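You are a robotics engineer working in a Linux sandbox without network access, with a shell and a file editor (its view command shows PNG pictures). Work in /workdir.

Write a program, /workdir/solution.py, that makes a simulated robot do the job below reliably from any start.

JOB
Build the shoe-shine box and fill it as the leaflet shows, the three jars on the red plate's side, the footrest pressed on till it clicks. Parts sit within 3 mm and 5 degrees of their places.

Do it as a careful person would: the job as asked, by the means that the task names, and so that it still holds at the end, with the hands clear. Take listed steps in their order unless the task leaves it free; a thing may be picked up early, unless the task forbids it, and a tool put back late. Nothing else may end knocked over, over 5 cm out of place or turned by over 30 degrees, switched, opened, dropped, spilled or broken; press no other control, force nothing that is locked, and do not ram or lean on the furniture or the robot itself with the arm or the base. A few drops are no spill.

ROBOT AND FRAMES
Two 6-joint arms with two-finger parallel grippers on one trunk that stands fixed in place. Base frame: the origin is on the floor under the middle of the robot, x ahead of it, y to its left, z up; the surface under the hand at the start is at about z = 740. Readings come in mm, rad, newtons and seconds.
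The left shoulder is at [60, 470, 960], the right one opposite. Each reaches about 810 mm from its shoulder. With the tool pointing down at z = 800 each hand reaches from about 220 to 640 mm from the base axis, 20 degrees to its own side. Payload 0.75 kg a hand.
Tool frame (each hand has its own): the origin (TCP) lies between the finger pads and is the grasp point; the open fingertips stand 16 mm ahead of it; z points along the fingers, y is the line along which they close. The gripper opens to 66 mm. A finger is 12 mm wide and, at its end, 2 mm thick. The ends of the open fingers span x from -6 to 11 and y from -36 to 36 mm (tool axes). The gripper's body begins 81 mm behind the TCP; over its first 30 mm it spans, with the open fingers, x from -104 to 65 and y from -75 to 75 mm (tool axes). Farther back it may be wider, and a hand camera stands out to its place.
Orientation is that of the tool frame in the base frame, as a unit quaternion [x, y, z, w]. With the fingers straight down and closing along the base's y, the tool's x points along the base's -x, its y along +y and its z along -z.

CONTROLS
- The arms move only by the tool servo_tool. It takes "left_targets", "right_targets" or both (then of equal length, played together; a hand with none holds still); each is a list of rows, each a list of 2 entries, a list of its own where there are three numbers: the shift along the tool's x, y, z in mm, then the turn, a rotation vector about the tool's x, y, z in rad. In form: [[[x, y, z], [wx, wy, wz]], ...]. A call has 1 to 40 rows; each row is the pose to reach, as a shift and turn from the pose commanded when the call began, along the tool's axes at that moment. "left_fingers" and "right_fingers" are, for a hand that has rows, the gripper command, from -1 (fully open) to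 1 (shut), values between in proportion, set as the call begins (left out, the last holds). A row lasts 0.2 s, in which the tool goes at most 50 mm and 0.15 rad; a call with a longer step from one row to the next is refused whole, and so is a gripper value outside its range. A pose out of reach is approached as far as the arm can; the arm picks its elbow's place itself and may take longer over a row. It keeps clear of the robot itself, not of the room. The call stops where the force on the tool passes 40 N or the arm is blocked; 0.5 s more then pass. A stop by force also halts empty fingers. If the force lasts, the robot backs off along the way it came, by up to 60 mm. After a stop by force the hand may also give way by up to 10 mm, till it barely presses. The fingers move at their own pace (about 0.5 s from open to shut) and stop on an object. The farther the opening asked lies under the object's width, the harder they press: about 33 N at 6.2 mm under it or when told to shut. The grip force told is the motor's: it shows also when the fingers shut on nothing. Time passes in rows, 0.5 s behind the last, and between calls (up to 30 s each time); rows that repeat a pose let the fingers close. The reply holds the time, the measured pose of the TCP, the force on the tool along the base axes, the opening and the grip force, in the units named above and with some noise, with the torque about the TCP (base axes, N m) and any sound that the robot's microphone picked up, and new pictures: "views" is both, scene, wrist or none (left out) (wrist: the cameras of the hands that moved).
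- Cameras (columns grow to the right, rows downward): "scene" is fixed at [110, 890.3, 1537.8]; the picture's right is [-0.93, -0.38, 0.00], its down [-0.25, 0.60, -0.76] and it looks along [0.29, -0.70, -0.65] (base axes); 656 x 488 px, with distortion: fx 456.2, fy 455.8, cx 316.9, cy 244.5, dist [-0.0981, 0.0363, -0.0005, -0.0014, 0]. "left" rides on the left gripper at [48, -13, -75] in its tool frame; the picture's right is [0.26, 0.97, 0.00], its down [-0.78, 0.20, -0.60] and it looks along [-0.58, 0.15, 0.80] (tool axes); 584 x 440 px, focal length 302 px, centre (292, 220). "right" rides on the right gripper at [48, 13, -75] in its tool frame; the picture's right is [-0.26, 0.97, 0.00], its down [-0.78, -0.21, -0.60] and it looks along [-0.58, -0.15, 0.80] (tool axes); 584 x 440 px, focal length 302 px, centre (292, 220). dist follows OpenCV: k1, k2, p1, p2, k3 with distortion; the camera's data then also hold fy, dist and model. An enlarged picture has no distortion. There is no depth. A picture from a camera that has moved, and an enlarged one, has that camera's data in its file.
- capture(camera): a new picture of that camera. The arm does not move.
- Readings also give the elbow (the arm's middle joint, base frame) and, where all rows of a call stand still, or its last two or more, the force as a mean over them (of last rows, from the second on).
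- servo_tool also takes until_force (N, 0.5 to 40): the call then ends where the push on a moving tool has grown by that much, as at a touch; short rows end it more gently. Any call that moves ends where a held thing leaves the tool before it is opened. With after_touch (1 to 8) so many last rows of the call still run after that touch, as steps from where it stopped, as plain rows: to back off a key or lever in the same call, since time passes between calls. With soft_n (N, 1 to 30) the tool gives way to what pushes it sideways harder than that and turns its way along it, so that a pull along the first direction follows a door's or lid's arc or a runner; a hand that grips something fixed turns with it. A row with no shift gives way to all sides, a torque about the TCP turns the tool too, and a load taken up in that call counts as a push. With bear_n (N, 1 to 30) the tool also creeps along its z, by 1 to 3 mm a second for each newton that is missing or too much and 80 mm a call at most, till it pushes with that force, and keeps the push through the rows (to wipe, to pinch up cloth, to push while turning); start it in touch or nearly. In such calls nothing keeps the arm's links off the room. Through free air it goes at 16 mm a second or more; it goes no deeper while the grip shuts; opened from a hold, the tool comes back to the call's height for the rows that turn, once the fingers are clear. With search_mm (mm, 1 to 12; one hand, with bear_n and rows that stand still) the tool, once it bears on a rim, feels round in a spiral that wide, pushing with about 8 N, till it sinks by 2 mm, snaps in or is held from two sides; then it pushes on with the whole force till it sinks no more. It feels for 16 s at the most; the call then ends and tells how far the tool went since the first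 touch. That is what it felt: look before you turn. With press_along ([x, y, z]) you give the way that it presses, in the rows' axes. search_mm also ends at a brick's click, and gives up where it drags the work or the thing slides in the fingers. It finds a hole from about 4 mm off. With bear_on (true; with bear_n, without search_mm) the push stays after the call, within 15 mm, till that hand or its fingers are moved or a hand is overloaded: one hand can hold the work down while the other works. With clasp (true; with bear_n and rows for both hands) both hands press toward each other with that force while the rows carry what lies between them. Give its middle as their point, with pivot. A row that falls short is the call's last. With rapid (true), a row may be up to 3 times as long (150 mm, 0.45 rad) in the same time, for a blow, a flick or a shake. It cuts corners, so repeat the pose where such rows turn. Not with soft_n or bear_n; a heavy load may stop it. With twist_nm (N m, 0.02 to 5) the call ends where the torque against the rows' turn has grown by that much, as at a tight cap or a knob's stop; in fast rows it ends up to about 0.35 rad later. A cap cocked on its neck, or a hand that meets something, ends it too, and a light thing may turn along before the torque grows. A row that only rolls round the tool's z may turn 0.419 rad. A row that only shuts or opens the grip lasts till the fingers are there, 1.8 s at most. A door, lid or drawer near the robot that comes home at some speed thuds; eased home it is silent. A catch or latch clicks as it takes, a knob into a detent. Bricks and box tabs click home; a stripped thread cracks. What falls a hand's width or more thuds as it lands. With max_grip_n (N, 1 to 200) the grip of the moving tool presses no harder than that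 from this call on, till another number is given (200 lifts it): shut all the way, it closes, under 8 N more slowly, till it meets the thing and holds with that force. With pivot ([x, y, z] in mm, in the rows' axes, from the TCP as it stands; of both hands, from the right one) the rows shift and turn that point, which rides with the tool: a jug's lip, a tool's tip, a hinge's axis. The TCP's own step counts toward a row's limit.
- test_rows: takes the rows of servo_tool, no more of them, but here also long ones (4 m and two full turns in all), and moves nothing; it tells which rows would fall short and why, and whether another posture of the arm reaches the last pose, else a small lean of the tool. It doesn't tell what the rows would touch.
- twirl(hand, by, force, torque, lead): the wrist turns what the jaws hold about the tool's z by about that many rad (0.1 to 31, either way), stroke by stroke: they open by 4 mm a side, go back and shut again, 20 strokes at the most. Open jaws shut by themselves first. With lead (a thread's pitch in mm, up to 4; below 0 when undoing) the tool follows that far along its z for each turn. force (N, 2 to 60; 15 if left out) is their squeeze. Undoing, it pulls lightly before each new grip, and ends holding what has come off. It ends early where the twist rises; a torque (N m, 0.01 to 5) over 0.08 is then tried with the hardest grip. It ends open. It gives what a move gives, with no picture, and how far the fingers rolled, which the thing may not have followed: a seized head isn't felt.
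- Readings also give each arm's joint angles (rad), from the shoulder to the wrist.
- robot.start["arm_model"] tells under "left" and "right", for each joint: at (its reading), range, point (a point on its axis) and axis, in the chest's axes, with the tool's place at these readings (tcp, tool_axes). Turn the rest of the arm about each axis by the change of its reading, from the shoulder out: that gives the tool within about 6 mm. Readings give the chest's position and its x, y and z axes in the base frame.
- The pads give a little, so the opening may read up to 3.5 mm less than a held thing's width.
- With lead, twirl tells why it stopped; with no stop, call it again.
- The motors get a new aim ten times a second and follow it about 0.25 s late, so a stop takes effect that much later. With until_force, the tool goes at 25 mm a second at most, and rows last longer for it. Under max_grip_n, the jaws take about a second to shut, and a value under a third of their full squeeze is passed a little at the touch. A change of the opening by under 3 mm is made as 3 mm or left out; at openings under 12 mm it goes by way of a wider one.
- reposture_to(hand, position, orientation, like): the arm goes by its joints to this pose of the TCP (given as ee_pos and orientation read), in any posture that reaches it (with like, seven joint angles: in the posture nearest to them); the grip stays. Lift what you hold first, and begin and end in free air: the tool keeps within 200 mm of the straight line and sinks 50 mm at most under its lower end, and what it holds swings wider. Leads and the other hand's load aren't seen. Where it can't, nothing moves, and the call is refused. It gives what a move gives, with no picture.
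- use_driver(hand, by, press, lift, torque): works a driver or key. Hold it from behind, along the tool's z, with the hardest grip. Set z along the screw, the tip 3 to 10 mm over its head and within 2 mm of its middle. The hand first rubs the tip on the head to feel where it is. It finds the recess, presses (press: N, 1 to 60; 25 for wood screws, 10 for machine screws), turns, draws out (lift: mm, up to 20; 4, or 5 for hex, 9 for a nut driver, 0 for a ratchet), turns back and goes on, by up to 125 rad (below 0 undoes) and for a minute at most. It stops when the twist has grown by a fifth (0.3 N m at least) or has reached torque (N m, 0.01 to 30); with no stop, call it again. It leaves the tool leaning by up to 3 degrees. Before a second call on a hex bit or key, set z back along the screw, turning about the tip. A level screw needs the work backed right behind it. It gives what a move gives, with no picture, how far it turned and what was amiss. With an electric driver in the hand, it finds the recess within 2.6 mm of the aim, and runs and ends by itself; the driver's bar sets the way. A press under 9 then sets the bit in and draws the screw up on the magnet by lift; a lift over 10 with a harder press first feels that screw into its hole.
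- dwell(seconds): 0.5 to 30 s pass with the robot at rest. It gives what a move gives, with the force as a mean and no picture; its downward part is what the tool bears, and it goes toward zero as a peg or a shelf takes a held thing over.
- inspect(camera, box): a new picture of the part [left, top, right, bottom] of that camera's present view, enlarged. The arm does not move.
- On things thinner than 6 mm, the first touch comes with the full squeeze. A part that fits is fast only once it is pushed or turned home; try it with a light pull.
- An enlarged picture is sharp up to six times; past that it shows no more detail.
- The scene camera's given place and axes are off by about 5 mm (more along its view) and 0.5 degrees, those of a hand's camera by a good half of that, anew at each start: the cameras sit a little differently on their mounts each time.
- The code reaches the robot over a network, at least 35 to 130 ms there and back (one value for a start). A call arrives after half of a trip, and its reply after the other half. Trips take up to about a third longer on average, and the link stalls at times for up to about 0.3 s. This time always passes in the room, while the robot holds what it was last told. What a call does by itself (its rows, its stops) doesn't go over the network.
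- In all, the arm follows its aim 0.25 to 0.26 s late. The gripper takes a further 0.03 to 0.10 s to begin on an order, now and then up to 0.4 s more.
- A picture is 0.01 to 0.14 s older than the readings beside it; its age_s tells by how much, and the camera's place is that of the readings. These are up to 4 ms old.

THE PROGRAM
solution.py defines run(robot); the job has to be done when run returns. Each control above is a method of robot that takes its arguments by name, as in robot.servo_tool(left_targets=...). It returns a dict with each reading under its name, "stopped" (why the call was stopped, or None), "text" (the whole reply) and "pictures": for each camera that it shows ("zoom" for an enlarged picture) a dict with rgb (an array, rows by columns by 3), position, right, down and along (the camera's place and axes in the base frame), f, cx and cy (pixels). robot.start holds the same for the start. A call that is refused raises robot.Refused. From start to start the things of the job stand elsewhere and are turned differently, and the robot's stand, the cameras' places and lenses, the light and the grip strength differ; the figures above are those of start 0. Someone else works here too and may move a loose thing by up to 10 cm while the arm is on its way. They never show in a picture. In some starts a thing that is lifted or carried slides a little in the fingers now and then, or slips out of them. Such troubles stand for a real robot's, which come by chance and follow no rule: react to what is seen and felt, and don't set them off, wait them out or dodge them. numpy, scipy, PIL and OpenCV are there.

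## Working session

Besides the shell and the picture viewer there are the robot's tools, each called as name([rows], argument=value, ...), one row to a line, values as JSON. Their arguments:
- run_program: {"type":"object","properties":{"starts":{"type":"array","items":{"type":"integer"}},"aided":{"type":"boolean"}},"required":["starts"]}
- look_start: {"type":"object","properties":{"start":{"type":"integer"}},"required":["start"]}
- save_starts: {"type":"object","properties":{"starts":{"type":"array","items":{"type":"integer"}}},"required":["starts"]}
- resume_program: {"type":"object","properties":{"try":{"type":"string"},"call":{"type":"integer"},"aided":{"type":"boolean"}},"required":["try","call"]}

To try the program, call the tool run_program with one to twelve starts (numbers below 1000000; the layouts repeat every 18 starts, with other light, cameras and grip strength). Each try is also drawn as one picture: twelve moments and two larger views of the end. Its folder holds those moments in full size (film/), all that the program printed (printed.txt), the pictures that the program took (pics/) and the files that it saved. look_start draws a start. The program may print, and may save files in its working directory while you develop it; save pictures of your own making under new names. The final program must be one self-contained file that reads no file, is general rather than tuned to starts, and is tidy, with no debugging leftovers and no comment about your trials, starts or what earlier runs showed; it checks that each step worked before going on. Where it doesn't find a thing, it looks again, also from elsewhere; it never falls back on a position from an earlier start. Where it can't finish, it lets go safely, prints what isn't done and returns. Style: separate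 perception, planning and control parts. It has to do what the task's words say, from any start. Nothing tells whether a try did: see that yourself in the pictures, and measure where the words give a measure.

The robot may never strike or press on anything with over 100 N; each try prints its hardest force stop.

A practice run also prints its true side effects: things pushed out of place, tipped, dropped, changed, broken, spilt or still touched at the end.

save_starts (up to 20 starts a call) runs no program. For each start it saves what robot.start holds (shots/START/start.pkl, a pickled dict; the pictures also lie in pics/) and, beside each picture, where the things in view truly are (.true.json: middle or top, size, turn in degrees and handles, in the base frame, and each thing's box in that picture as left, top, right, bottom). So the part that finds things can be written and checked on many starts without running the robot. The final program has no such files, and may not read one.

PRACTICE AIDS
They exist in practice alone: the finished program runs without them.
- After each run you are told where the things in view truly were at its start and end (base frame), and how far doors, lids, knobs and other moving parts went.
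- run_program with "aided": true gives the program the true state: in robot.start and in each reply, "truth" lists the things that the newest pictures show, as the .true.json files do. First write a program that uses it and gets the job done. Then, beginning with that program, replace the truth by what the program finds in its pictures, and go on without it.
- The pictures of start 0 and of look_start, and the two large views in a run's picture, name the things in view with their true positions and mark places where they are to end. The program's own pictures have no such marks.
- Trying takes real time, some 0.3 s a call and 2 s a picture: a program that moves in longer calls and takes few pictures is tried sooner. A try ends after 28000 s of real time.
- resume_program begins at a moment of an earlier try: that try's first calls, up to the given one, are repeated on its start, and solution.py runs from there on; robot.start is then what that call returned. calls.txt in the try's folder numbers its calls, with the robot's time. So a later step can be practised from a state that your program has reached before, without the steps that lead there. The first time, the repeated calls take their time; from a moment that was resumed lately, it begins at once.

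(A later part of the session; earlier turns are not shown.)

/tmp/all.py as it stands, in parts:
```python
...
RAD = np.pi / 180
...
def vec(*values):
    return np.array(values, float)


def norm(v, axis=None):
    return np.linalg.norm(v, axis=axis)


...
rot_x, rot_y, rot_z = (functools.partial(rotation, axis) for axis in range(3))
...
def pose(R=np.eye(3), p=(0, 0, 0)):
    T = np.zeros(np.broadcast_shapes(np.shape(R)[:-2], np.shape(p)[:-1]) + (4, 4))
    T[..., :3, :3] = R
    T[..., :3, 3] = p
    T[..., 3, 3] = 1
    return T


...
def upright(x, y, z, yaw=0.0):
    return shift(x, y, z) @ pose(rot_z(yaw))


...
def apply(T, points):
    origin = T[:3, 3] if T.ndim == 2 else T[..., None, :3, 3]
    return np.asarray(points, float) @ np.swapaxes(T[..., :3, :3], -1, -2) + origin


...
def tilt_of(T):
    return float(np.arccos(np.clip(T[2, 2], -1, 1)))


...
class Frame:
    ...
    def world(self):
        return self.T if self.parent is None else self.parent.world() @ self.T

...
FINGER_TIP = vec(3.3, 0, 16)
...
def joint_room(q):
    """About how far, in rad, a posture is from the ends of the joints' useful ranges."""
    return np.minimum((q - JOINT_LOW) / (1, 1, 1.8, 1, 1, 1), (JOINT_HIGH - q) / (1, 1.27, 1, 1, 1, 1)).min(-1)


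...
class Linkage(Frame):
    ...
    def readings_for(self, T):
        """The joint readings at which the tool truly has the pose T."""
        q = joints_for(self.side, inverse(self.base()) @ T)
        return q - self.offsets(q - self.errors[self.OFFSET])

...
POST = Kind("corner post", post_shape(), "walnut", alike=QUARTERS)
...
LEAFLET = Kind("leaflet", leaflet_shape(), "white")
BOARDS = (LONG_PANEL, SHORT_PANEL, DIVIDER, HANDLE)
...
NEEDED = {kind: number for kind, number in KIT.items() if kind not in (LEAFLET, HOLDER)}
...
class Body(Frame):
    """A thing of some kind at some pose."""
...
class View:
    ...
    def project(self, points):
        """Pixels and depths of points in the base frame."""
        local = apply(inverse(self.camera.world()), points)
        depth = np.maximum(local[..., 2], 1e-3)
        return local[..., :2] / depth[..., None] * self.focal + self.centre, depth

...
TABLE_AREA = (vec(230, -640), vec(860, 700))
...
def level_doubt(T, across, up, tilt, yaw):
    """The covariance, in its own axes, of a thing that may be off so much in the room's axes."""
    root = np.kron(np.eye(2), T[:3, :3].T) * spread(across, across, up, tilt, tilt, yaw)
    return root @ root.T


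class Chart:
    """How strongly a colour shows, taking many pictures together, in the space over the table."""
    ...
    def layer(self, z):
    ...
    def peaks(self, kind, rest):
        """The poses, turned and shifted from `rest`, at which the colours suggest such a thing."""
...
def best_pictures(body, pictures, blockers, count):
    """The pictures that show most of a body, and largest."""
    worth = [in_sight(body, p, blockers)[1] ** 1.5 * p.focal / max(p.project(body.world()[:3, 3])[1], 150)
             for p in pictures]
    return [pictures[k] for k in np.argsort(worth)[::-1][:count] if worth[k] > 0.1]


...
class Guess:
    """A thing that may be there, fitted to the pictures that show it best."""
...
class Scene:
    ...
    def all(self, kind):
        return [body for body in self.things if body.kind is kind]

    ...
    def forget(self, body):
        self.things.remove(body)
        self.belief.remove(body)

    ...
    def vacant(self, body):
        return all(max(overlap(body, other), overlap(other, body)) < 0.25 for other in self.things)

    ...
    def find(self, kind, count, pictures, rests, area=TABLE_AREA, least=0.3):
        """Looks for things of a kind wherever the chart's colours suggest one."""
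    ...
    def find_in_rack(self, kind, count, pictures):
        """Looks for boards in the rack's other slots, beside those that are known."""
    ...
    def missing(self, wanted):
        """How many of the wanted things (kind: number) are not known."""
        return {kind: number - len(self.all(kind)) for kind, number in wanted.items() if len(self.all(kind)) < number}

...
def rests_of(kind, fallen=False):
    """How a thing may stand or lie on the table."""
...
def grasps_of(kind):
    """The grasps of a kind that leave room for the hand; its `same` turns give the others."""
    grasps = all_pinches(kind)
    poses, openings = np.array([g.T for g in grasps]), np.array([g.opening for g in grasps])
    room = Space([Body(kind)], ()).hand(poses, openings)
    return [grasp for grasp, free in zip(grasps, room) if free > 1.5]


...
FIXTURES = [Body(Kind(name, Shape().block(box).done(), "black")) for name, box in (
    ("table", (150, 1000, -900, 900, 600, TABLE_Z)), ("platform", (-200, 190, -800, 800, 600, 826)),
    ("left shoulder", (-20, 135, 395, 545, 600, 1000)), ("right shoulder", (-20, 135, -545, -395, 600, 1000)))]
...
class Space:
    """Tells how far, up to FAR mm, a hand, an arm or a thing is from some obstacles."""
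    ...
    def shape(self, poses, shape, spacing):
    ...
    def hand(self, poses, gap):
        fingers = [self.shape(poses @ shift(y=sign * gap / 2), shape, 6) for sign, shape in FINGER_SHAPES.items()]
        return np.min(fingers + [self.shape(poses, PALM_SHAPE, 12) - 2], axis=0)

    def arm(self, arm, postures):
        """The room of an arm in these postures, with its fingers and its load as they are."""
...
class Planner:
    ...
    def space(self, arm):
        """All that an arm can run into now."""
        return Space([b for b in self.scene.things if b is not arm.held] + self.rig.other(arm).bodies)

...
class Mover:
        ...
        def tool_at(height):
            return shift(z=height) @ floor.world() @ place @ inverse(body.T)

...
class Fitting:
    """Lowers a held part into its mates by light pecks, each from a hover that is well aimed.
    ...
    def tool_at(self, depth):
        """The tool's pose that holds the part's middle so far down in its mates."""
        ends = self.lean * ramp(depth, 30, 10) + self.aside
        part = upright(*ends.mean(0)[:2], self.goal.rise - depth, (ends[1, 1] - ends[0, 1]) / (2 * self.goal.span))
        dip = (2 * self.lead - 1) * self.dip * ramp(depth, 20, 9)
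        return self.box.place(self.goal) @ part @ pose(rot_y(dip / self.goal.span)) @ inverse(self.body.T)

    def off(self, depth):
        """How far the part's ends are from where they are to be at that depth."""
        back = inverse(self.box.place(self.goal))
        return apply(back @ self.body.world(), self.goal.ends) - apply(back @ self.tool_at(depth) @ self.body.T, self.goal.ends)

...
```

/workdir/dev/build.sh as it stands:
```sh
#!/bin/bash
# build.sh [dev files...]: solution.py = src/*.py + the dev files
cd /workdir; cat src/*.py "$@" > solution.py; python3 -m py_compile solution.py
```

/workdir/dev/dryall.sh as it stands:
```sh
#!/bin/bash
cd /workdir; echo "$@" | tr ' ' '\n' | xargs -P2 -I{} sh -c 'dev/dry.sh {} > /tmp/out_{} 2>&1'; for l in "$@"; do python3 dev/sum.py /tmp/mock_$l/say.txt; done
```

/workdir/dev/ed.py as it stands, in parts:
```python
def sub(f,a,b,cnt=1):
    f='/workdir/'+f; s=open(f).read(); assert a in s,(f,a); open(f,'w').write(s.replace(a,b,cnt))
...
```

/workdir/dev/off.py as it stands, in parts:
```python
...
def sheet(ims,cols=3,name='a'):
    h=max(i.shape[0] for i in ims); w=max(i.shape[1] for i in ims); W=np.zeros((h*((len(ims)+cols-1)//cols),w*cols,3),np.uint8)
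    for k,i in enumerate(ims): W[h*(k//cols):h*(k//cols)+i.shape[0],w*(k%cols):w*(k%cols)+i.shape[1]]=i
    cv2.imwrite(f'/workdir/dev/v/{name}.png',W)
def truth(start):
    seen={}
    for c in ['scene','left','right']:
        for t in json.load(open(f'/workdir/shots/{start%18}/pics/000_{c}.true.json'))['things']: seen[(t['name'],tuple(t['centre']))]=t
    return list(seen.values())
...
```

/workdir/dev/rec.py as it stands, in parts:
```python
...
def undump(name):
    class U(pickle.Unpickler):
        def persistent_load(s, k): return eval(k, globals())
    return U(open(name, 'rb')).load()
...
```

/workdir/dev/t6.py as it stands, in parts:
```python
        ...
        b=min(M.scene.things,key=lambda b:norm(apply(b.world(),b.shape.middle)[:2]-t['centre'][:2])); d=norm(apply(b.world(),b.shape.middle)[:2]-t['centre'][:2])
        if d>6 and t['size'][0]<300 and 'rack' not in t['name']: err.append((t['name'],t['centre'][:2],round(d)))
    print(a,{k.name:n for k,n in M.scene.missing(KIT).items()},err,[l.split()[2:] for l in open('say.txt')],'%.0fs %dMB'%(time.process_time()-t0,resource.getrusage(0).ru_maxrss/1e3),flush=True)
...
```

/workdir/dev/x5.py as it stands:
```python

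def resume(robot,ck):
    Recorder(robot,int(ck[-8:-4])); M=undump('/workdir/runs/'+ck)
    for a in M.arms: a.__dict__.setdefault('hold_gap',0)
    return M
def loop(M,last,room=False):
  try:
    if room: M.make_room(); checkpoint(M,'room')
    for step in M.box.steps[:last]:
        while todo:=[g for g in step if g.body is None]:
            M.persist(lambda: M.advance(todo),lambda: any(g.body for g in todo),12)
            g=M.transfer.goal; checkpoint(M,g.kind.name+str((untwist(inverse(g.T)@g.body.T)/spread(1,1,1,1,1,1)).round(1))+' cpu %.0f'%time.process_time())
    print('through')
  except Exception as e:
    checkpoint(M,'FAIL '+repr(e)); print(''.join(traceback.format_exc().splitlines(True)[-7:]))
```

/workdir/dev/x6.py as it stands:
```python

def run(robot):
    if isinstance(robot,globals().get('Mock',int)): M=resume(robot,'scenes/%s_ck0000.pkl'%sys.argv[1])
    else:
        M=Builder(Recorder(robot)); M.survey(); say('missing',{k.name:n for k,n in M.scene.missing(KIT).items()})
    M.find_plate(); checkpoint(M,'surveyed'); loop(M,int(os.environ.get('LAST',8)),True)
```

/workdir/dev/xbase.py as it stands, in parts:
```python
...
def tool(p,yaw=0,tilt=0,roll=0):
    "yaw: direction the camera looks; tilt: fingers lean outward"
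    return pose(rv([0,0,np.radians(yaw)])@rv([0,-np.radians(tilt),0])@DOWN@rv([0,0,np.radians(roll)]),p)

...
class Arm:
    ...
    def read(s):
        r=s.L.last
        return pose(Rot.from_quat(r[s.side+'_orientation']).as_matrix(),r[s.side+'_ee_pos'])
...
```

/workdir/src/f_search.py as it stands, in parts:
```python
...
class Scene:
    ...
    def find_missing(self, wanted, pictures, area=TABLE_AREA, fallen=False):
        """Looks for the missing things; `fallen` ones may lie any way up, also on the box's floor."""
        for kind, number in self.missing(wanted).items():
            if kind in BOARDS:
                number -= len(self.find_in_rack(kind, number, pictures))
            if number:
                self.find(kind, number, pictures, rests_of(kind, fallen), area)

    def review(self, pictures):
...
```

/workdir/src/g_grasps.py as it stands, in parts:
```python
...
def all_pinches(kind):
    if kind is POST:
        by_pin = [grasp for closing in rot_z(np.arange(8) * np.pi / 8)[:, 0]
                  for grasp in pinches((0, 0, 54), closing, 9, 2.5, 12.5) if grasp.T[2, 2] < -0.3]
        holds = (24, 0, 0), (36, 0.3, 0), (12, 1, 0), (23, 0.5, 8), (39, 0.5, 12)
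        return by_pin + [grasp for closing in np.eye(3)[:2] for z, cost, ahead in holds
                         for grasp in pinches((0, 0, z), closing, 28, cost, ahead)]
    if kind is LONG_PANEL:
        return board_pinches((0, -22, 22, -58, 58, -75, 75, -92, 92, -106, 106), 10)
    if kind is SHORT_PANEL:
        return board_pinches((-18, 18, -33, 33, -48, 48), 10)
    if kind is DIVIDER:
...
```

```bash
cd /workdir; ls /tmp/survey_*.pkl; cat dev/off.py dev/show.py dev/sum.py dev/why.py dev/plan.py
```

```text
/tmp/survey_100.pkl
/tmp/survey_101.pkl
/tmp/survey_102.pkl
/tmp/survey_103.pkl
/tmp/survey_104.pkl
/tmp/survey_105.pkl
/tmp/survey_106.pkl
/tmp/survey_107.pkl
/tmp/survey_108.pkl
/tmp/survey_109.pkl
/tmp/survey_110.pkl
/tmp/survey_111.pkl
/tmp/survey_114.pkl
/tmp/survey_117.pkl
/tmp/survey_22.pkl
/tmp/survey_23.pkl
/tmp/survey_25.pkl
/tmp/survey_26.pkl
# offline helpers on top of the real code
import glob,json,pickle,sys,time
exec(compile(''.join(open(f).read() for f in sorted(glob.glob('/workdir/src/*.py'))),'/tmp/all.py','exec'))
open('/tmp/all.py','w').write(''.join(open(f).read() for f in sorted(glob.glob('/workdir/src/*.py'))))
np.set_printoptions(suppress=True,linewidth=200,precision=2)
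def load(run,start=None):
    d=glob.glob(f'/workdir/runs/{run:03d}_*'+('' if start is None else f't{start}'))[0]; out={}; last=None
    for l in open(d+'/log.jsonl'):
        e=json.loads(l); e['dir']=d
        if 'left_ee_pos' in e['r']: last=e['r']
        e['state']=last; out[e['n']]=e
    return out
def data(e):
    cam=list(e['r']['pics'])[0]; p=dict(e['r']['pics'][cam]); p['rgb']=cv2.imread(f"{e['dir']}/p{e['n']:04d}_{cam}.png")[:,:,::-1]; return p
def draw(pic,bodies,blockers,k=1,text='',gain=1.3):
    im=(255*(pic.smooth.clip(0,255)/255.)**(1/gain)).astype(np.uint8)[:,:,::-1].copy()
    if k!=1: im=cv2.resize(im,None,fx=k,fy=k,interpolation=cv2.INTER_CUBIC)
    for b in bodies:
        E=Edges(pic,b,b.world(),blockers)
        if not len(E): continue
        o,c=E.nearest(2)
        for u,t,a,w in zip(E.pixels,E.along,o,c):
            p,q=[tuple((((u+s*1.2*t+.5)*k-.5)*16).round().astype(int)) for s in(-1,1)]
            cv2.line(im,p,q,(0,255,255) if abs(a)<1 and w>.3 else (255,0,255),1,cv2.LINE_8,4)
    cv2.putText(im,text,(3,14),0,0.5,(255,255,255)); return im
def sheet(ims,cols=3,name='a'):
    h=max(i.shape[0] for i in ims); w=max(i.shape[1] for i in ims); W=np.zeros((h*((len(ims)+cols-1)//cols),w*cols,3),np.uint8)
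    for k,i in enumerate(ims): W[h*(k//cols):h*(k//cols)+i.shape[0],w*(k%cols):w*(k%cols)+i.shape[1]]=i
    cv2.imwrite(f'/workdir/dev/v/{name}.png',W)
def truth(start):
    seen={}
    for c in ['scene','left','right']:
        for t in json.load(open(f'/workdir/shots/{start%18}/pics/000_{c}.true.json'))['things']: seen[(t['name'],tuple(t['centre']))]=t
    return list(seen.values())
class Fake:
    Refused=Exception
    def __init__(s,r): s.start=r
exec(open('/workdir/dev/rec.py').read().split('def checkpoint')[0])
# show.py RUN START scale cols n...   (pictures with the fitted edges) -> dev/v/a.png
import sys,glob,pickle,cv2,numpy as np
run,start,k,cols=int(sys.argv[1]),sys.argv[2],float(sys.argv[3]),int(sys.argv[4]); d=glob.glob(f'/workdir/runs/{run:03d}_*t{start}*')[0]; E=[]
try:
    f=open(d+'/edges.pkl','rb')
    while 1: E.append(pickle.load(f))
except (EOFError,FileNotFoundError): pass
ims=[]
for a in sys.argv[5:]:
    n=int(a.rstrip('r')); f=glob.glob(f'{d}/p{n:04d}_*.png')[0]; im=cv2.imread(f); s=k*584/im.shape[1]
    im=(255*(cv2.resize(im,None,fx=s,fy=s,interpolation=cv2.INTER_AREA if s<1 else cv2.INTER_CUBIC)/255.)**.65).astype(np.uint8)
    for m,name,ok,e,fit in E:
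        if m==n and not a.endswith('r'):
            for (u,v,tx,ty),w in zip(e,fit):
                p,q=[tuple((((np.array([u,v])+g*1.2/s*np.array([tx,ty])+.5)*s-.5)*16).round().astype(int)) for g in(-1,1)]
                cv2.line(im,p,q,((0,255,255) if ok else (255,255,0)) if w>.3 else (255,0,255),1,cv2.LINE_8,4)
    cv2.putText(im,f.split('/')[-1][1:-4],(3,14),0,.5,(255,255,255)); ims.append(im)
h=max(i.shape[0] for i in ims); w=max(i.shape[1] for i in ims); W=np.zeros((h*((len(ims)+cols-1)//cols),w*cols,3),np.uint8)
for j,i in enumerate(ims): W[h*(j//cols):h*(j//cols)+i.shape[0],w*(j%cols):w*(j%cols)+i.shape[1]]=i
cv2.imwrite('/workdir/dev/v/a.png',W)
# one line per say.txt
import sys,re
for f in sys.argv[1:]:
    out=[]
    for l in open(f):
        w=l.split()
        if len(w)<2: continue
        if w[1]=='pick': out.append(' '+''.join(x[0] for x in w[2:w.index('left' if 'left' in w else 'right')])+':'+('L' if 'left' in w else 'R'))
        elif w[1] in('stage','hand'): out.append('+'+w[1][0].upper())
        elif w[1] in('floor','missing'): out.append(' '+' '.join(w[2:]))
        elif w[1] in('SETBACK','!') or 'FAIL' in l: out.append(' <'+l.strip()[:110].replace('SETBACK ','')+'>') if not out or l.strip()[-20:] not in out[-1] else 0
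        elif 'cpu' in w: cpu=w[w.index('cpu')+1]+'s '+w[0]
    print(f.split('/')[-2],''.join(out),locals().get('cpu'))
exec(open('/workdir/dev/off.py').read())
M=undump(sorted(glob.glob(sys.argv[1]+'/ck*'))[-1]); goals=[g for g in M.box.goals if g.body is None]; kind=goals[0].kind
print('floor',M.scene.floor.world()[:3,3],yaw_of(M.scene.floor.world())/RAD)
for b in M.box.loose(kind):
  for g in [g for g in goals if g.kind is kind]:
    t0=time.time(); t=Transfer(M.planner,b,g); st={a:stop_costs(a,b.world()@t.turns,t.grasps,30,t.space).min(0) for a in M.arms}
    print(kind.name,b.world()[:3,3].round(1),'tilt %.0f yaw %.0f'%(tilt_of(b.world())/RAD,yaw_of(b.world())/RAD),'goal',(M.scene.floor.world()@g.T)[:2,3].round(),'direct',np.array([v.min() for v in t.direct.values()]),'pick',np.array([v.min() for v in st.values()]),'stages',len(t.stages),'onward',np.array([v.min() for v in t.prospects[1].values()]),'both',np.array([(st[a]+t.prospects[1][a]).min() for a in st]),'%.1fs'%(time.time()-t0))
exec(open('/workdir/dev/off.py').read())
# top views of scenes: plan.py files/layouts...
ims=[]
for a in sys.argv[1:]:
    M=undump(a if '/' in a else '/workdir/runs/scenes/%s_ck0000.pkl'%a); M=M[0] if isinstance(M,tuple) else M
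    k=.45; im=np.full((int(720*k),int(1400*k),3),235,np.uint8); px=lambda p:np.c_[(700-p[:,1])*k,(920-p[:,0])*k].round().astype(np.int32)
    col=dict(tan=(110,180,220),walnut=(40,50,110),green=(90,140,40),black=(0,0,0),brown=(20,70,150),white=(255,255,255),blue=(200,60,20),red=(30,30,220))
    for s in SIDES:
        for r in (600,750): cv2.circle(im,tuple(px(SHOULDER[s][None])[0]),int(r*k),(190,190,190))
    for b in sorted(M.scene.things,key=lambda b:b.world()[2,3]-1000*(b.kind in(FLOOR,HOLDER))):
        h=cv2.convexHull(px(apply(b.world(),np.vstack(b.shape.corners)))); cv2.fillPoly(im,[h],col[b.kind.colour] if b.kind is not HANDLE else (0,140,255)); cv2.polylines(im,[h],True,(90,90,90))
    cv2.putText(im,a[-25:]+' '+type(M).__name__+str({k.name:n for k,n in M.scene.missing(KIT).items()}),(3,14),0,.45,(0,0,0)); ims.append(im)
sheet(ims,3)
```

```bash
cd /workdir; cat > dev/t7.py <<'E'
exec(open('/workdir/dev/off.py').read())
# t7.py START KIND : chart peaks and guesses for a kind
M,P=undump('/tmp/survey_%s.pkl'%sys.argv[1]); kind=eval(sys.argv[2]); S=M.scene
for b in S.all(kind): print('known',b.world()[:3,3].round()); S.forget(b)
chart=Chart(kind.colour,P,S.things,TABLE_AREA)
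slack = 25.0 if kind is LEAFLET else 4 + kind.shape.radius / 25
doubts = slack, 2.0 if kind is POST else 0.7, 0.1, slack / kind.shape.radius / RAD
for rest in rests_of(kind):
  for T in chart.peaks(kind,rest)[:14]:
    gs=[Guess(S.belief,kind,U,level_doubt(U,*doubts),P,S.things) for U in T@pose(rot_z(kind.alike))]; g=max(gs,key=lambda g:g.score)
    print(T[:3,3].round(),'vac',S.vacant(Body(kind,T)),'sup %.2f fill %.2f score %.2f'%(g.support,g.fill,g.score),len(g.pictures),g.body.T[:3,3].round())
im=(chart.layer(775).clip(0,1)*255).astype(np.uint8); cv2.imwrite('/workdir/dev/v/a.png',cv2.resize(im.T[::-1,::-1],None,fx=2,fy=2))
E
python3 dev/t7.py 23 BOTTLE; python3 dev/t7.py 23 POST; python3 dev/t7.py 107 BOTTLE;  python3 dev/t7.py 25 POST
```

```text
[521. -97. 740.] vac True sup 0.45 fill 0.86 score 0.42 4 [519. -99. 739.]
known [ 450. -232.  752.]
known [ 570. -305.  752.]
known [ 590. -377.  752.]
[ 449. -232.  752.] vac True sup 0.75 fill 0.93 score 0.72 4 [ 450. -232.  752.]
[449. -64. 752.] vac True sup 0.24 fill 0.78 score 0.21 4 [449. -64. 752.]
[ 587. -376.  752.] vac True sup 0.65 fill 0.83 score 0.59 4 [ 590. -377.  752.]
[ 569. -304.  752.] vac True sup 0.68 fill 0.86 score 0.63 4 [ 570. -305.  752.]
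[710. 116. 752.] vac True sup 0.31 fill 0.74 score 0.27 4 [715. 122. 752.]
[695. 188. 752.] vac True sup 0.33 fill 0.66 score 0.27 4 [695. 188. 752.]
[677. 341. 752.] vac True sup 0.37 fill 0.45 score 0.27 4 [675. 342. 752.]
[233. 218. 752.] vac True sup 0.18 fill 0.44 score 0.13 1 [233. 218. 752.]
[698. 149. 752.] vac True sup 0.28 fill 0.53 score 0.22 4 [698. 149. 752.]
[725. 263. 752.] vac True sup 0.00 fill 0.00 score 0.00 0 [725. 263. 752.]
[ 623. -160.  752.] vac False sup 0.20 fill 0.50 score 0.15 4 [ 623. -160.  752.]
[242. 599. 752.] vac True sup 0.10 fill 0.23 score 0.06 4 [242. 599. 752.]
[650. 437. 752.] vac True sup 0.28 fill 0.38 score 0.19 4 [650. 437. 752.]
[ 635. -121.  752.] vac False sup 0.27 fill 0.24 score 0.17 4 [ 632. -127.  752.]
[ 478. -234.  754.] vac True sup 0.23 fill 0.67 score 0.19 4 [ 478. -234.  754.]
[478. -49. 754.] vac True sup 0.24 fill 0.68 score 0.20 4 [478. -49. 754.]
[ 619. -374.  754.] vac True sup 0.21 fill 0.67 score 0.17 4 [ 619. -374.  754.]
[ 598. -306.  754.] vac True sup 0.26 fill 0.62 score 0.21 4 [ 598. -308.  755.]
[762. 165. 754.] vac True sup 0.00 fill 0.00 score 0.00 0 [762. 165. 754.]
[689. 325. 754.] vac True sup 0.00 fill 0.00 score 0.00 0 [689. 325. 754.]
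[ 654. -167.  754.] vac False sup 0.21 fill 0.48 score 0.15 4 [ 654. -167.  754.]
[752. 230. 754.] vac True sup 0.00 fill 0.00 score 0.00 0 [752. 230. 754.]
[686. 470. 754.] vac True sup 0.00 fill 0.00 score 0.00 0 [686. 470. 754.]
[241. 646. 754.] vac True sup 0.09 fill 0.20 score 0.06 4 [241. 646. 754.]
[381.  96. 754.] vac False sup 0.23 fill 0.15 score 0.13 4 [390.  99. 754.]
[688. 222. 754.] vac False sup 0.28 fill 0.29 score 0.18 4 [688. 222. 754.]
[381. 123. 754.] vac False sup 0.17 fill 0.13 score 0.10 4 [381. 123. 754.]
[798. 268. 754.] vac True sup 0.00 fill 0.00 score 0.00 0 [798. 268. 754.]
[ 476. -184.  740.] vac True sup 0.55 fill 0.90 score 0.53 4 [ 474. -183.  739.]
known [ 586. -140.  752.]
known [ 551. -369.  752.]
known [ 510. -211.  752.]
[ 584. -139.  752.] vac True sup 0.81 fill 0.90 score 0.77 4 [ 586. -140.  752.]
[ 551. -370.  752.] vac True sup 0.79 fill 0.85 score 0.73 4 [ 551. -369.  752.]
[ 506. -214.  752.] vac True sup 0.75 fill 0.87 score 0.70 4 [ 509. -211.  752.]
[ 734. -376.  752.] vac True sup 0.33 fill 0.86 score 0.31 4 [ 730. -368.  751.]
[602.  35. 752.] vac True sup 0.32 fill 0.63 score 0.26 4 [613.  36. 752.]
[632. 107. 752.] vac True sup 0.35 fill 0.63 score 0.29 4 [635. 102. 755.]
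[614.  68. 752.] vac True sup 0.29 fill 0.58 score 0.23 4 [614.  68. 752.]
[242. 215. 752.] vac True sup 0.08 fill 0.35 score 0.05 2 [242. 215. 752.]
[689. 248. 752.] vac True sup 0.36 fill 0.44 score 0.26 4 [690. 249. 748.]
[692. 179. 752.] vac True sup 0.00 fill 0.00 score 0.00 0 [692. 179. 752.]
[251. 476. 752.] vac True sup 0.13 fill 0.28 score 0.08 3 [251. 476. 752.]
[710. 338. 752.] vac True sup 0.25 fill 0.33 score 0.17 4 [721. 342. 753.]
[ 464. -286.  752.] vac False sup 0.29 fill 0.41 score 0.21 4 [ 464. -286.  752.]
[ 491. -313.  752.] vac False sup 0.29 fill 0.45 score 0.21 4 [ 492. -312.  750.]
[ 768. -369.  754.] vac True sup 0.26 fill 0.82 score 0.23 4 [ 765. -363.  754.]
[ 534. -221.  754.] vac True sup 0.27 fill 0.71 score 0.23 4 [ 534. -221.  754.]
[ 615. -149.  754.] vac True sup 0.31 fill 0.77 score 0.28 4 [ 621. -154.  754.]
[ 567. -389.  754.] vac True sup 0.31 fill 0.61 score 0.25 4 [ 572. -386.  753.]
[640.  60. 754.] vac True sup 0.08 fill 0.05 score 0.04 2 [640.  60. 754.]
[626.  31. 754.] vac True sup 0.04 fill 0.00 score 0.02 2 [626.  31. 754.]
[ 498. -273.  754.] vac False sup 0.30 fill 0.40 score 0.21 4 [ 507. -288.  755.]
[274. 487. 754.] vac True sup 0.13 fill 0.30 score 0.09 4 [274. 487. 754.]
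[730. 270. 754.] vac True sup 0.00 fill 0.00 score 0.00 0 [730. 270. 754.]
[751. 357. 754.] vac True sup 0.00 fill 0.00 score 0.00 0 [751. 357. 754.]
[738. 342. 754.] vac True sup 0.00 fill 0.00 score 0.00 0 [738. 342. 754.]
[571. 589. 754.] vac True sup 0.14 fill 0.27 score 0.09 4 [571. 589. 754.]
[648. 140. 754.] vac True sup 0.00 fill 0.00 score 0.00 0 [648. 140. 754.]
[708. 159. 754.] vac True sup 0.00 fill 0.00 score 0.00 1 [708. 159. 754.]
```

```bash
cd /workdir; cat > /tmp/q.py <<'E'
exec(open('/workdir/dev/off.py').read())
for s in (23,25):
    print(s,[(t['name'],t['centre'],t['size'],t.get('turn')) for t in truth(s) if 'post' in t['name']])
ims=[]
for s,c in ((23,(452,-65,770)),(25,None)):
    M,P=undump('/tmp/survey_%d.pkl'%s)
    if c is None:
        c=[t['centre'] for t in truth(s) if 'corner' in t['name'] and min(norm(b.T[:2,3]-t['centre'][:2]) for b in M.scene.all(POST))>20]; print(c); c=c[0]
    b=Body(POST,upright(c[0],c[1],752))
    for p in best_pictures(b,P,M.scene.things,4):
        u=p.project(vec(*c))[0]; im=cv2.getRectSubPix(p.smooth,(110,110),tuple(u)); ims.append(cv2.resize((255*(im.clip(0,255)/255)**.6).astype(np.uint8)[:,:,::-1],None,fx=2.5,fy=2.5,interpolation=cv2.INTER_CUBIC))
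sheet(ims,4)
E
python3 /tmp/q.py
```

```text
23 [('corner post', [571.0, -307.0, 775.0], [28.0, 28.0, 70.0], None), ('corner post', [451.0, -234.0, 775.0], [28.0, 28.0, 70.0], None), ('corner post', [455.0, -66.0, 775.0], [28.0, 28.0, 70.0], None), ('corner post', [590.0, -379.0, 775.0], [28.0, 28.0, 70.0], None)]
25 [('corner post', [581.0, -137.0, 775.0], [28.0, 28.0, 70.0], None), ('corner post', [505.0, -209.0, 775.0], [28.0, 28.0, 70.0], None), ('corner post', [736.0, -369.0, 775.0], [28.0, 28.0, 70.0], None), ('corner post', [547.0, -366.0, 775.0], [28.0, 28.0, 70.0], None)]
[[736.0, -369.0, 775.0]]
```

View /workdir/dev/v/a.png

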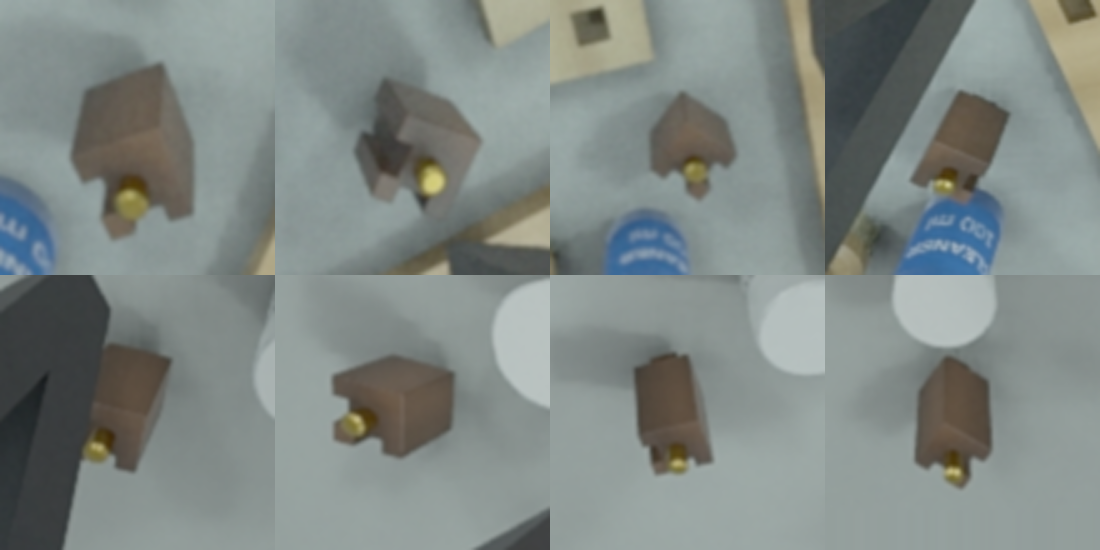

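```bash
cd /workdir; cat dev/ed.py; python3 - <<'E'
exec(open('/workdir/dev/ed.py').read())
sub('f_search','''        slack = 25.0 if kind is LEAFLET''','''        if kind is POST:
            places += [T @ pose(rot_z(angle * RAD)) for T in places if tilt_of(T) < 0.1 for angle in (30, 60)]
        slack = 25.0 if kind is LEAFLET''')
sub('f_search','''        for kind, number in self.missing(wanted).items():
            if kind in BOARDS:
                number -= len(self.find_in_rack(kind, number, pictures))
            if number:
                self.find(kind, number, pictures, rests_of(kind, fallen), area)
''','''        for least in (0.42, 0.3):
            for kind, number in self.missing(wanted).items():
                if kind in BOARDS:
                    number -= len(self.find_in_rack(kind, number, pictures))
                if number:
                    self.find(kind, number, pictures, rests_of(kind, fallen), area, least)
''')
E
sed -i 's/if d>6 and/if d>14 and/' dev/t6.py
(python3 dev/t6.py 20:22 20:23 20:25 20:26 15:114 15:117 13:100 13:101 13:102 > /tmp/a1 2>&1 &  python3 dev/t6.py 13:103 13:104 13:105 13:106 13:107 13:108 13:109 13:110 13:111 > /tmp/a2 2>&1; wait); cat /tmp/a1 /tmp/a2 | sed "s/\[\['left.*\]\]//" | cut -c1-260
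```

```text
def sub(f,a,b,cnt=1):
    f='/workdir/'+f; s=open(f).read(); assert a in s,(f,a); open(f,'w').write(s.replace(a,b,cnt))
def cut(f,a,b,new):
    f='/workdir/'+f; s=open(f).read(); i=s.index(a); j=s.index(b,i) if b else len(s); open(f,'w').write(s[:i]+new+s[j:])
20:22 {} []  32s 210MB
20:23 {'bottle': 1, 'corner post': 1} [('corner post', [455.0, -66.0], 118)]  31s 282MB
20:25 {'corner post': 1} [('corner post', [736.0, -369.0], 82)]  36s 298MB
20:26 {} []  30s 299MB
15:114 {} []  31s 299MB
15:117 {} []  30s 300MB
13:100 {'rail': 1} [('brown rail', [274.0, -95.0], 75)]  25s 300MB
13:101 {'leaflet': 1} []  32s 300MB
13:102 {'rail': 1} [('brown rail', [272.0, 48.0], 234)]  23s 300MB
13:103 {} []  27s 195MB
13:104 {} []  26s 244MB
13:105 {} []  27s 244MB
13:106 {} [('black cream jar', [690.0, -137.0], 14)]  26s 244MB
13:107 {'bottle': 1} []  25s 244MB
13:108 {'rail': 1} [('brown rail', [282.0, -2.0], 194)]  24s 244MB
13:109 {'leaflet': 1} [('corner post', [522.0, -116.0], 77)]  26s 250MB
13:110 {} []  27s 250MB
13:111 {'rail': 1} [('brown rail', [279.0, -32.0], 79), ('corner post', [664.0, -217.0], 82)]  25s 250MBTraceback (most recent call last):
  File "<stdin>", line 2, in <module>
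  File "<string>", line 2, in sub
FileNotFoundError: [Errno 2] No such file or directory: '/workdir/f_search'
```

```bash
cd /workdir; cat > dev/ed.py <<'E'
import glob
def _f(f): return '/workdir/'+f if '/' in f else glob.glob('/workdir/src/'+f+'*')[0]
def sub(f,a,b,cnt=1):
    f=_f(f); s=open(f).read(); assert a in s,(f,a); open(f,'w').write(s.replace(a,b,cnt))
def cut(f,a,b,new):
    f=_f(f); s=open(f).read(); i=s.index(a); j=s.index(b,i) if b else len(s); open(f,'w').write(s[:i]+new+s[j:])
E
python3 - <<'E' || exit
exec(open('/workdir/dev/ed.py').read())
sub('f_','''        slack = 25.0 if kind is LEAFLET''','''        if kind is POST:
            places += [T @ pose(rot_z(angle * RAD)) for T in places if tilt_of(T) < 0.1 for angle in (30, 60)]
        slack = 25.0 if kind is LEAFLET''')
sub('f_','''        for kind, number in self.missing(wanted).items():
            if kind in BOARDS:
                number -= len(self.find_in_rack(kind, number, pictures))
            if number:
                self.find(kind, number, pictures, rests_of(kind, fallen), area)
''','''        for least in (0.42, 0.3):
            for kind, number in self.missing(wanted).items():
                if kind in BOARDS:
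                    number -= len(self.find_in_rack(kind, number, pictures))
                if number:
                    self.find(kind, number, pictures, rests_of(kind, fallen), area, least)
''')
E
(python3 dev/t6.py 20:22 20:23 20:25 20:26 15:114 15:117 13:100 13:101 13:102 > /tmp/a1 2>&1 &  python3 dev/t6.py 13:103 13:104 13:105 13:106 13:107 13:108 13:109 13:110 13:111 > /tmp/a2 2>&1; wait); cat /tmp/a1 /tmp/a2 | sed "s/\[\['left.*\]\]//" | cut -c1-260
```

```text
20:22 {} []  41s 210MB
20:23 {} []  38s 282MB
20:25 {} []  44s 299MB
20:26 {} []  49s 299MB
15:114 {} []  39s 300MB
15:117 {} []  38s 300MB
13:100 {'rail': 1} [('brown rail', [274.0, -95.0], 75)]  37s 301MB
13:101 {'leaflet': 1} []  45s 301MB
13:102 {'rail': 1} [('brown rail', [272.0, 48.0], 234)]  33s 301MB
13:103 {} []  33s 194MB
13:104 {} []  36s 245MB
13:105 {} []  31s 245MB
13:106 {} [('black cream jar', [690.0, -137.0], 14)]  40s 245MB
13:107 {} []  34s 245MB
13:108 {'rail': 1} [('brown rail', [282.0, -2.0], 194)]  39s 245MB
13:109 {'leaflet': 1} []  38s 250MB
13:110 {} []  39s 250MB
13:111 {'rail': 1} [('brown rail', [279.0, -32.0], 219)]  34s 250MB
```

```bash
cd /workdir; dev/build.sh dev/rec.py dev/x5.py dev/x6.py; time LAST=9 timeout 560 dev/dryall.sh 5 7 8 9; tail -5 /tmp/out_5
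```

```text
mock_5  move [0. 0.] 0 cp:R cp:L cp:R cp:R+S cp:L lp:L lp:L+S lp:L sp:L sp:L d:L d:L hb:L r:L r:L bj:R bj:R+S bj:L wj:R b:R+S b:L b:L c:R <[749] the can does not sit right> <[749] CHECKPOINT FAIL RuntimeError('the can does not sit right') t=976> 130s [722]
mock_7  move [0. 0.] 0 cp:R cp:R cp:R+S cp:L cp:R+S cp:L lp:L lp:L+S lp:R sp:L sp:L+S sp:R d:L d:L hb:L r:R r:L bj:R bj:R wj:R b:R+S b:R+S b:R+S b:R+S b:R+S b:R+S <[802] CHECKPOINT FAIL Setback('too many tries') t=1043> 104s [654]
mock_8  move [0. 0.] 0 cp:R cp:R cp:R cp:R+S cp:L lp:L lp:L+S lp:R <[223] the right arm finds no way> <[223] CHECKPOINT FAIL RuntimeError('the right arm finds no way') t=281> 42s [188]
mock_9  move [0. 0.] 0 cp:R cp:R cp:R+S cp:L cp:R+S cp:L lp:L lp:L+S lp:L sp:L sp:L d:L d:L hb:L r:L r:L bj:R bj:R+S bj:L wj:R b:R+S b:L b:R <[707] the bottle is not where it was> <[707] CHECKPOINT FAIL RuntimeError('the bottle is not where it was') t=929> 135s [696]
[733] place
[749] left True 6.6 mm 7.0 deg
[749] SETBACK the can does not sit right
[749] CHECKPOINT FAIL RuntimeError('the can does not sit right') t=976

real	5m24.937s
user	8m31.077s
sys	0m1.908s
```

```bash
cd /workdir; grep -v "hover\|   at" /tmp/mock_7/say.txt | tail -22 | cut -c1-170; python3 dev/why.py /tmp/mock_7; tail -6 /tmp/mock_8/say.txt | cut -c1-170;  tail -6 /tmp/mock_9/say.txt | cut -c1-170
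```

```text
[603] CHECKPOINT brown jar[-0. -0. -0.  0. -0.  0.] cpu 84 t=774
[603] pick black jar right [ 2.89  5.01 66.95  2.34  1.35 -0.8 ]
[614] place
[629] left True 0.1 mm 0.0 deg
[629] CHECKPOINT black jar[ 0.   0.1  0.  -0.   0.  -0. ] cpu 94 t=817
[629] pick white jar right [-0.75 -0.2  68.25 -0.38  2.86  0.05]
[639] place
[654] left True 0.2 mm 0.0 deg
[654] CHECKPOINT white jar[-0.1 -0.1 -0.   0.  -0.   0. ] cpu 104 t=850
[654] pick brush right [-0.68 -0.68 81.24  2.85  1.18 -0.19]
[665] stage
[680] pick brush right [-0.    0.96 81.24 -2.15  2.15  0.14]
[691] stage
[705] pick brush right [ 0.83  0.48 81.24 -0.78  2.91  0.05]
[715] stage
[729] pick brush right [ 0.93  0.25 81.24 -0.39  2.99  0.03]
[739] stage
[753] pick brush right [ 0.68 -0.68 81.24  1.16  2.79 -0.08]
[763] stage
[777] pick brush right [-0.68  0.68 81.24 -2.85  1.18  0.19]
[788] stage
[802] CHECKPOINT FAIL Setback('too many tries') t=1043
floor [444.32 -14.86 759.91] -92.67770011614267
brush [301.9   0.1 739.9] tilt 0 yaw 0 goal [483. -17.] direct [ inf 3.74] pick [0. 0.] stages 2 onward [8.26 3.74] both [8.26 3.76] 8.3s
[188] pick long panel left [92.    0.   33.   -3.08 -0.    0.61]
[198] stage
[212] pick long panel right [-22.     0.    33.     3.03   0.     0.81]
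[223] place
[223] SETBACK the right arm finds no way
[223] CHECKPOINT FAIL RuntimeError('the right arm finds no way') t=281
[681] place
[696] left True 0.1 mm 0.0 deg
[696] CHECKPOINT brush[ 0.1 -0.1  0.  -0.  -0.  -0. ] cpu 135 t=916
[696] pick bottle right [ 0.    0.   93.    2.59 -1.5   0.34]
[707] SETBACK the bottle is not where it was
[707] CHECKPOINT FAIL RuntimeError('the bottle is not where it was') t=929
```

```bash
cd /workdir; python3 dev/plan.py 7 8 9 4 2 13
```

```text
(no output)
```

View /workdir/dev/v/a.png

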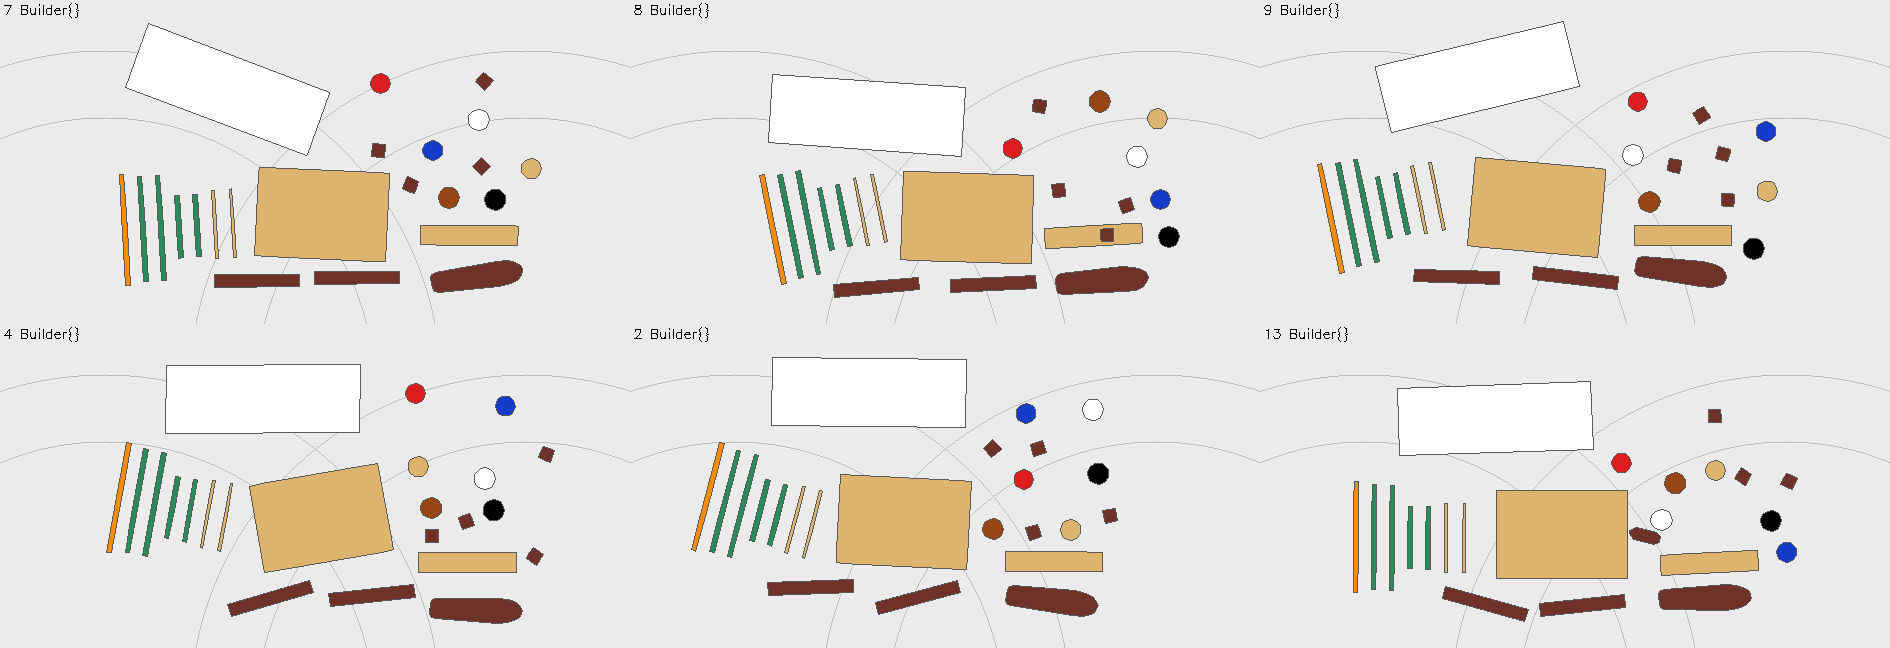

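```bash
cd /workdir; cat > /tmp/q.py <<'E'
exec(open('/workdir/dev/off.py').read())
for kind in NEEDED:
    gs=grasps_of(kind); P=np.array([g.T for g in gs]); w=np.array([g.width for g in gs])
    r=Space([Body(kind)],()).hand(P,w); bad=r<-0.6
    print(kind.name,len(gs),bad.sum(),sorted({(round(apply(g.T,FINGER_TIP*0)[2]),g.width,round(x)) for g,x in zip(gs,r) if x<-.6})[:8])
M=undump(sorted(glob.glob('/tmp/mock_8/ck*'))[-1]); a=M.arms[1]; g=M.transfer.goal
f=Fitting(M,M.box,a,g); T=f.tool_at(-f.dip-22); q=a.tool.readings_for(T); print(a.q,q,joint_room(q),M.planner.space(a).arm(a,np.array([a.q,q])),M.arms[0].tool.T[:3,3],a.tool.T[:3,3],T[:3,3])
for b in M.scene.things+M.arms[0].bodies+FIXTURES:
    if b is not a.held:
        r=Space([b],()).arm(a,np.array([a.q,q]))
        if r.min()<14: print(b.kind.name,r)
E
python3 /tmp/q.py
```

```text
long panel 834 0 []
short panel 468 0 []
handle board 189 0 []
divider 228 0 []
footrest 210 26 [(9, 39, -1), (10, 39, -1), (11, 39, -1), (12, 39, -1), (13, 39, -1), (14, 39, -1), (16, 39, -2), (16, 39, -1)]
rail 228 0 []
bottle 192 12 [(86, 24.6, -2), (89, 24.6, -2), (93, 24.6, -3), (93, 24.6, -2), (93, 24.6, -1)]
can 214 0 []
brush 302 58 [(45, 18, -1), (47, 18, -3), (47, 18, -1), (48, 18, -1), (55, 29, -4), (55, 29, -3), (55, 30, -3), (56, 29, -4)]
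brown jar 240 0 []
black jar 240 0 []
corner post 608 0 []
white jar 240 0 []
[0.71 0.64 1.49 0.59 0.76 1.97] [0.58 0.81 1.05 0.45 1.07 2.09] 0.31689335715182376 [ 5.93 10.99] [422.1   77.32 834.73] [421.95 -53.81 833.03] [515.25 -71.74 865.76]
corner post [22.   10.99]
finger [ 6.07 22.  ]
finger [ 5.93 22.  ]
```

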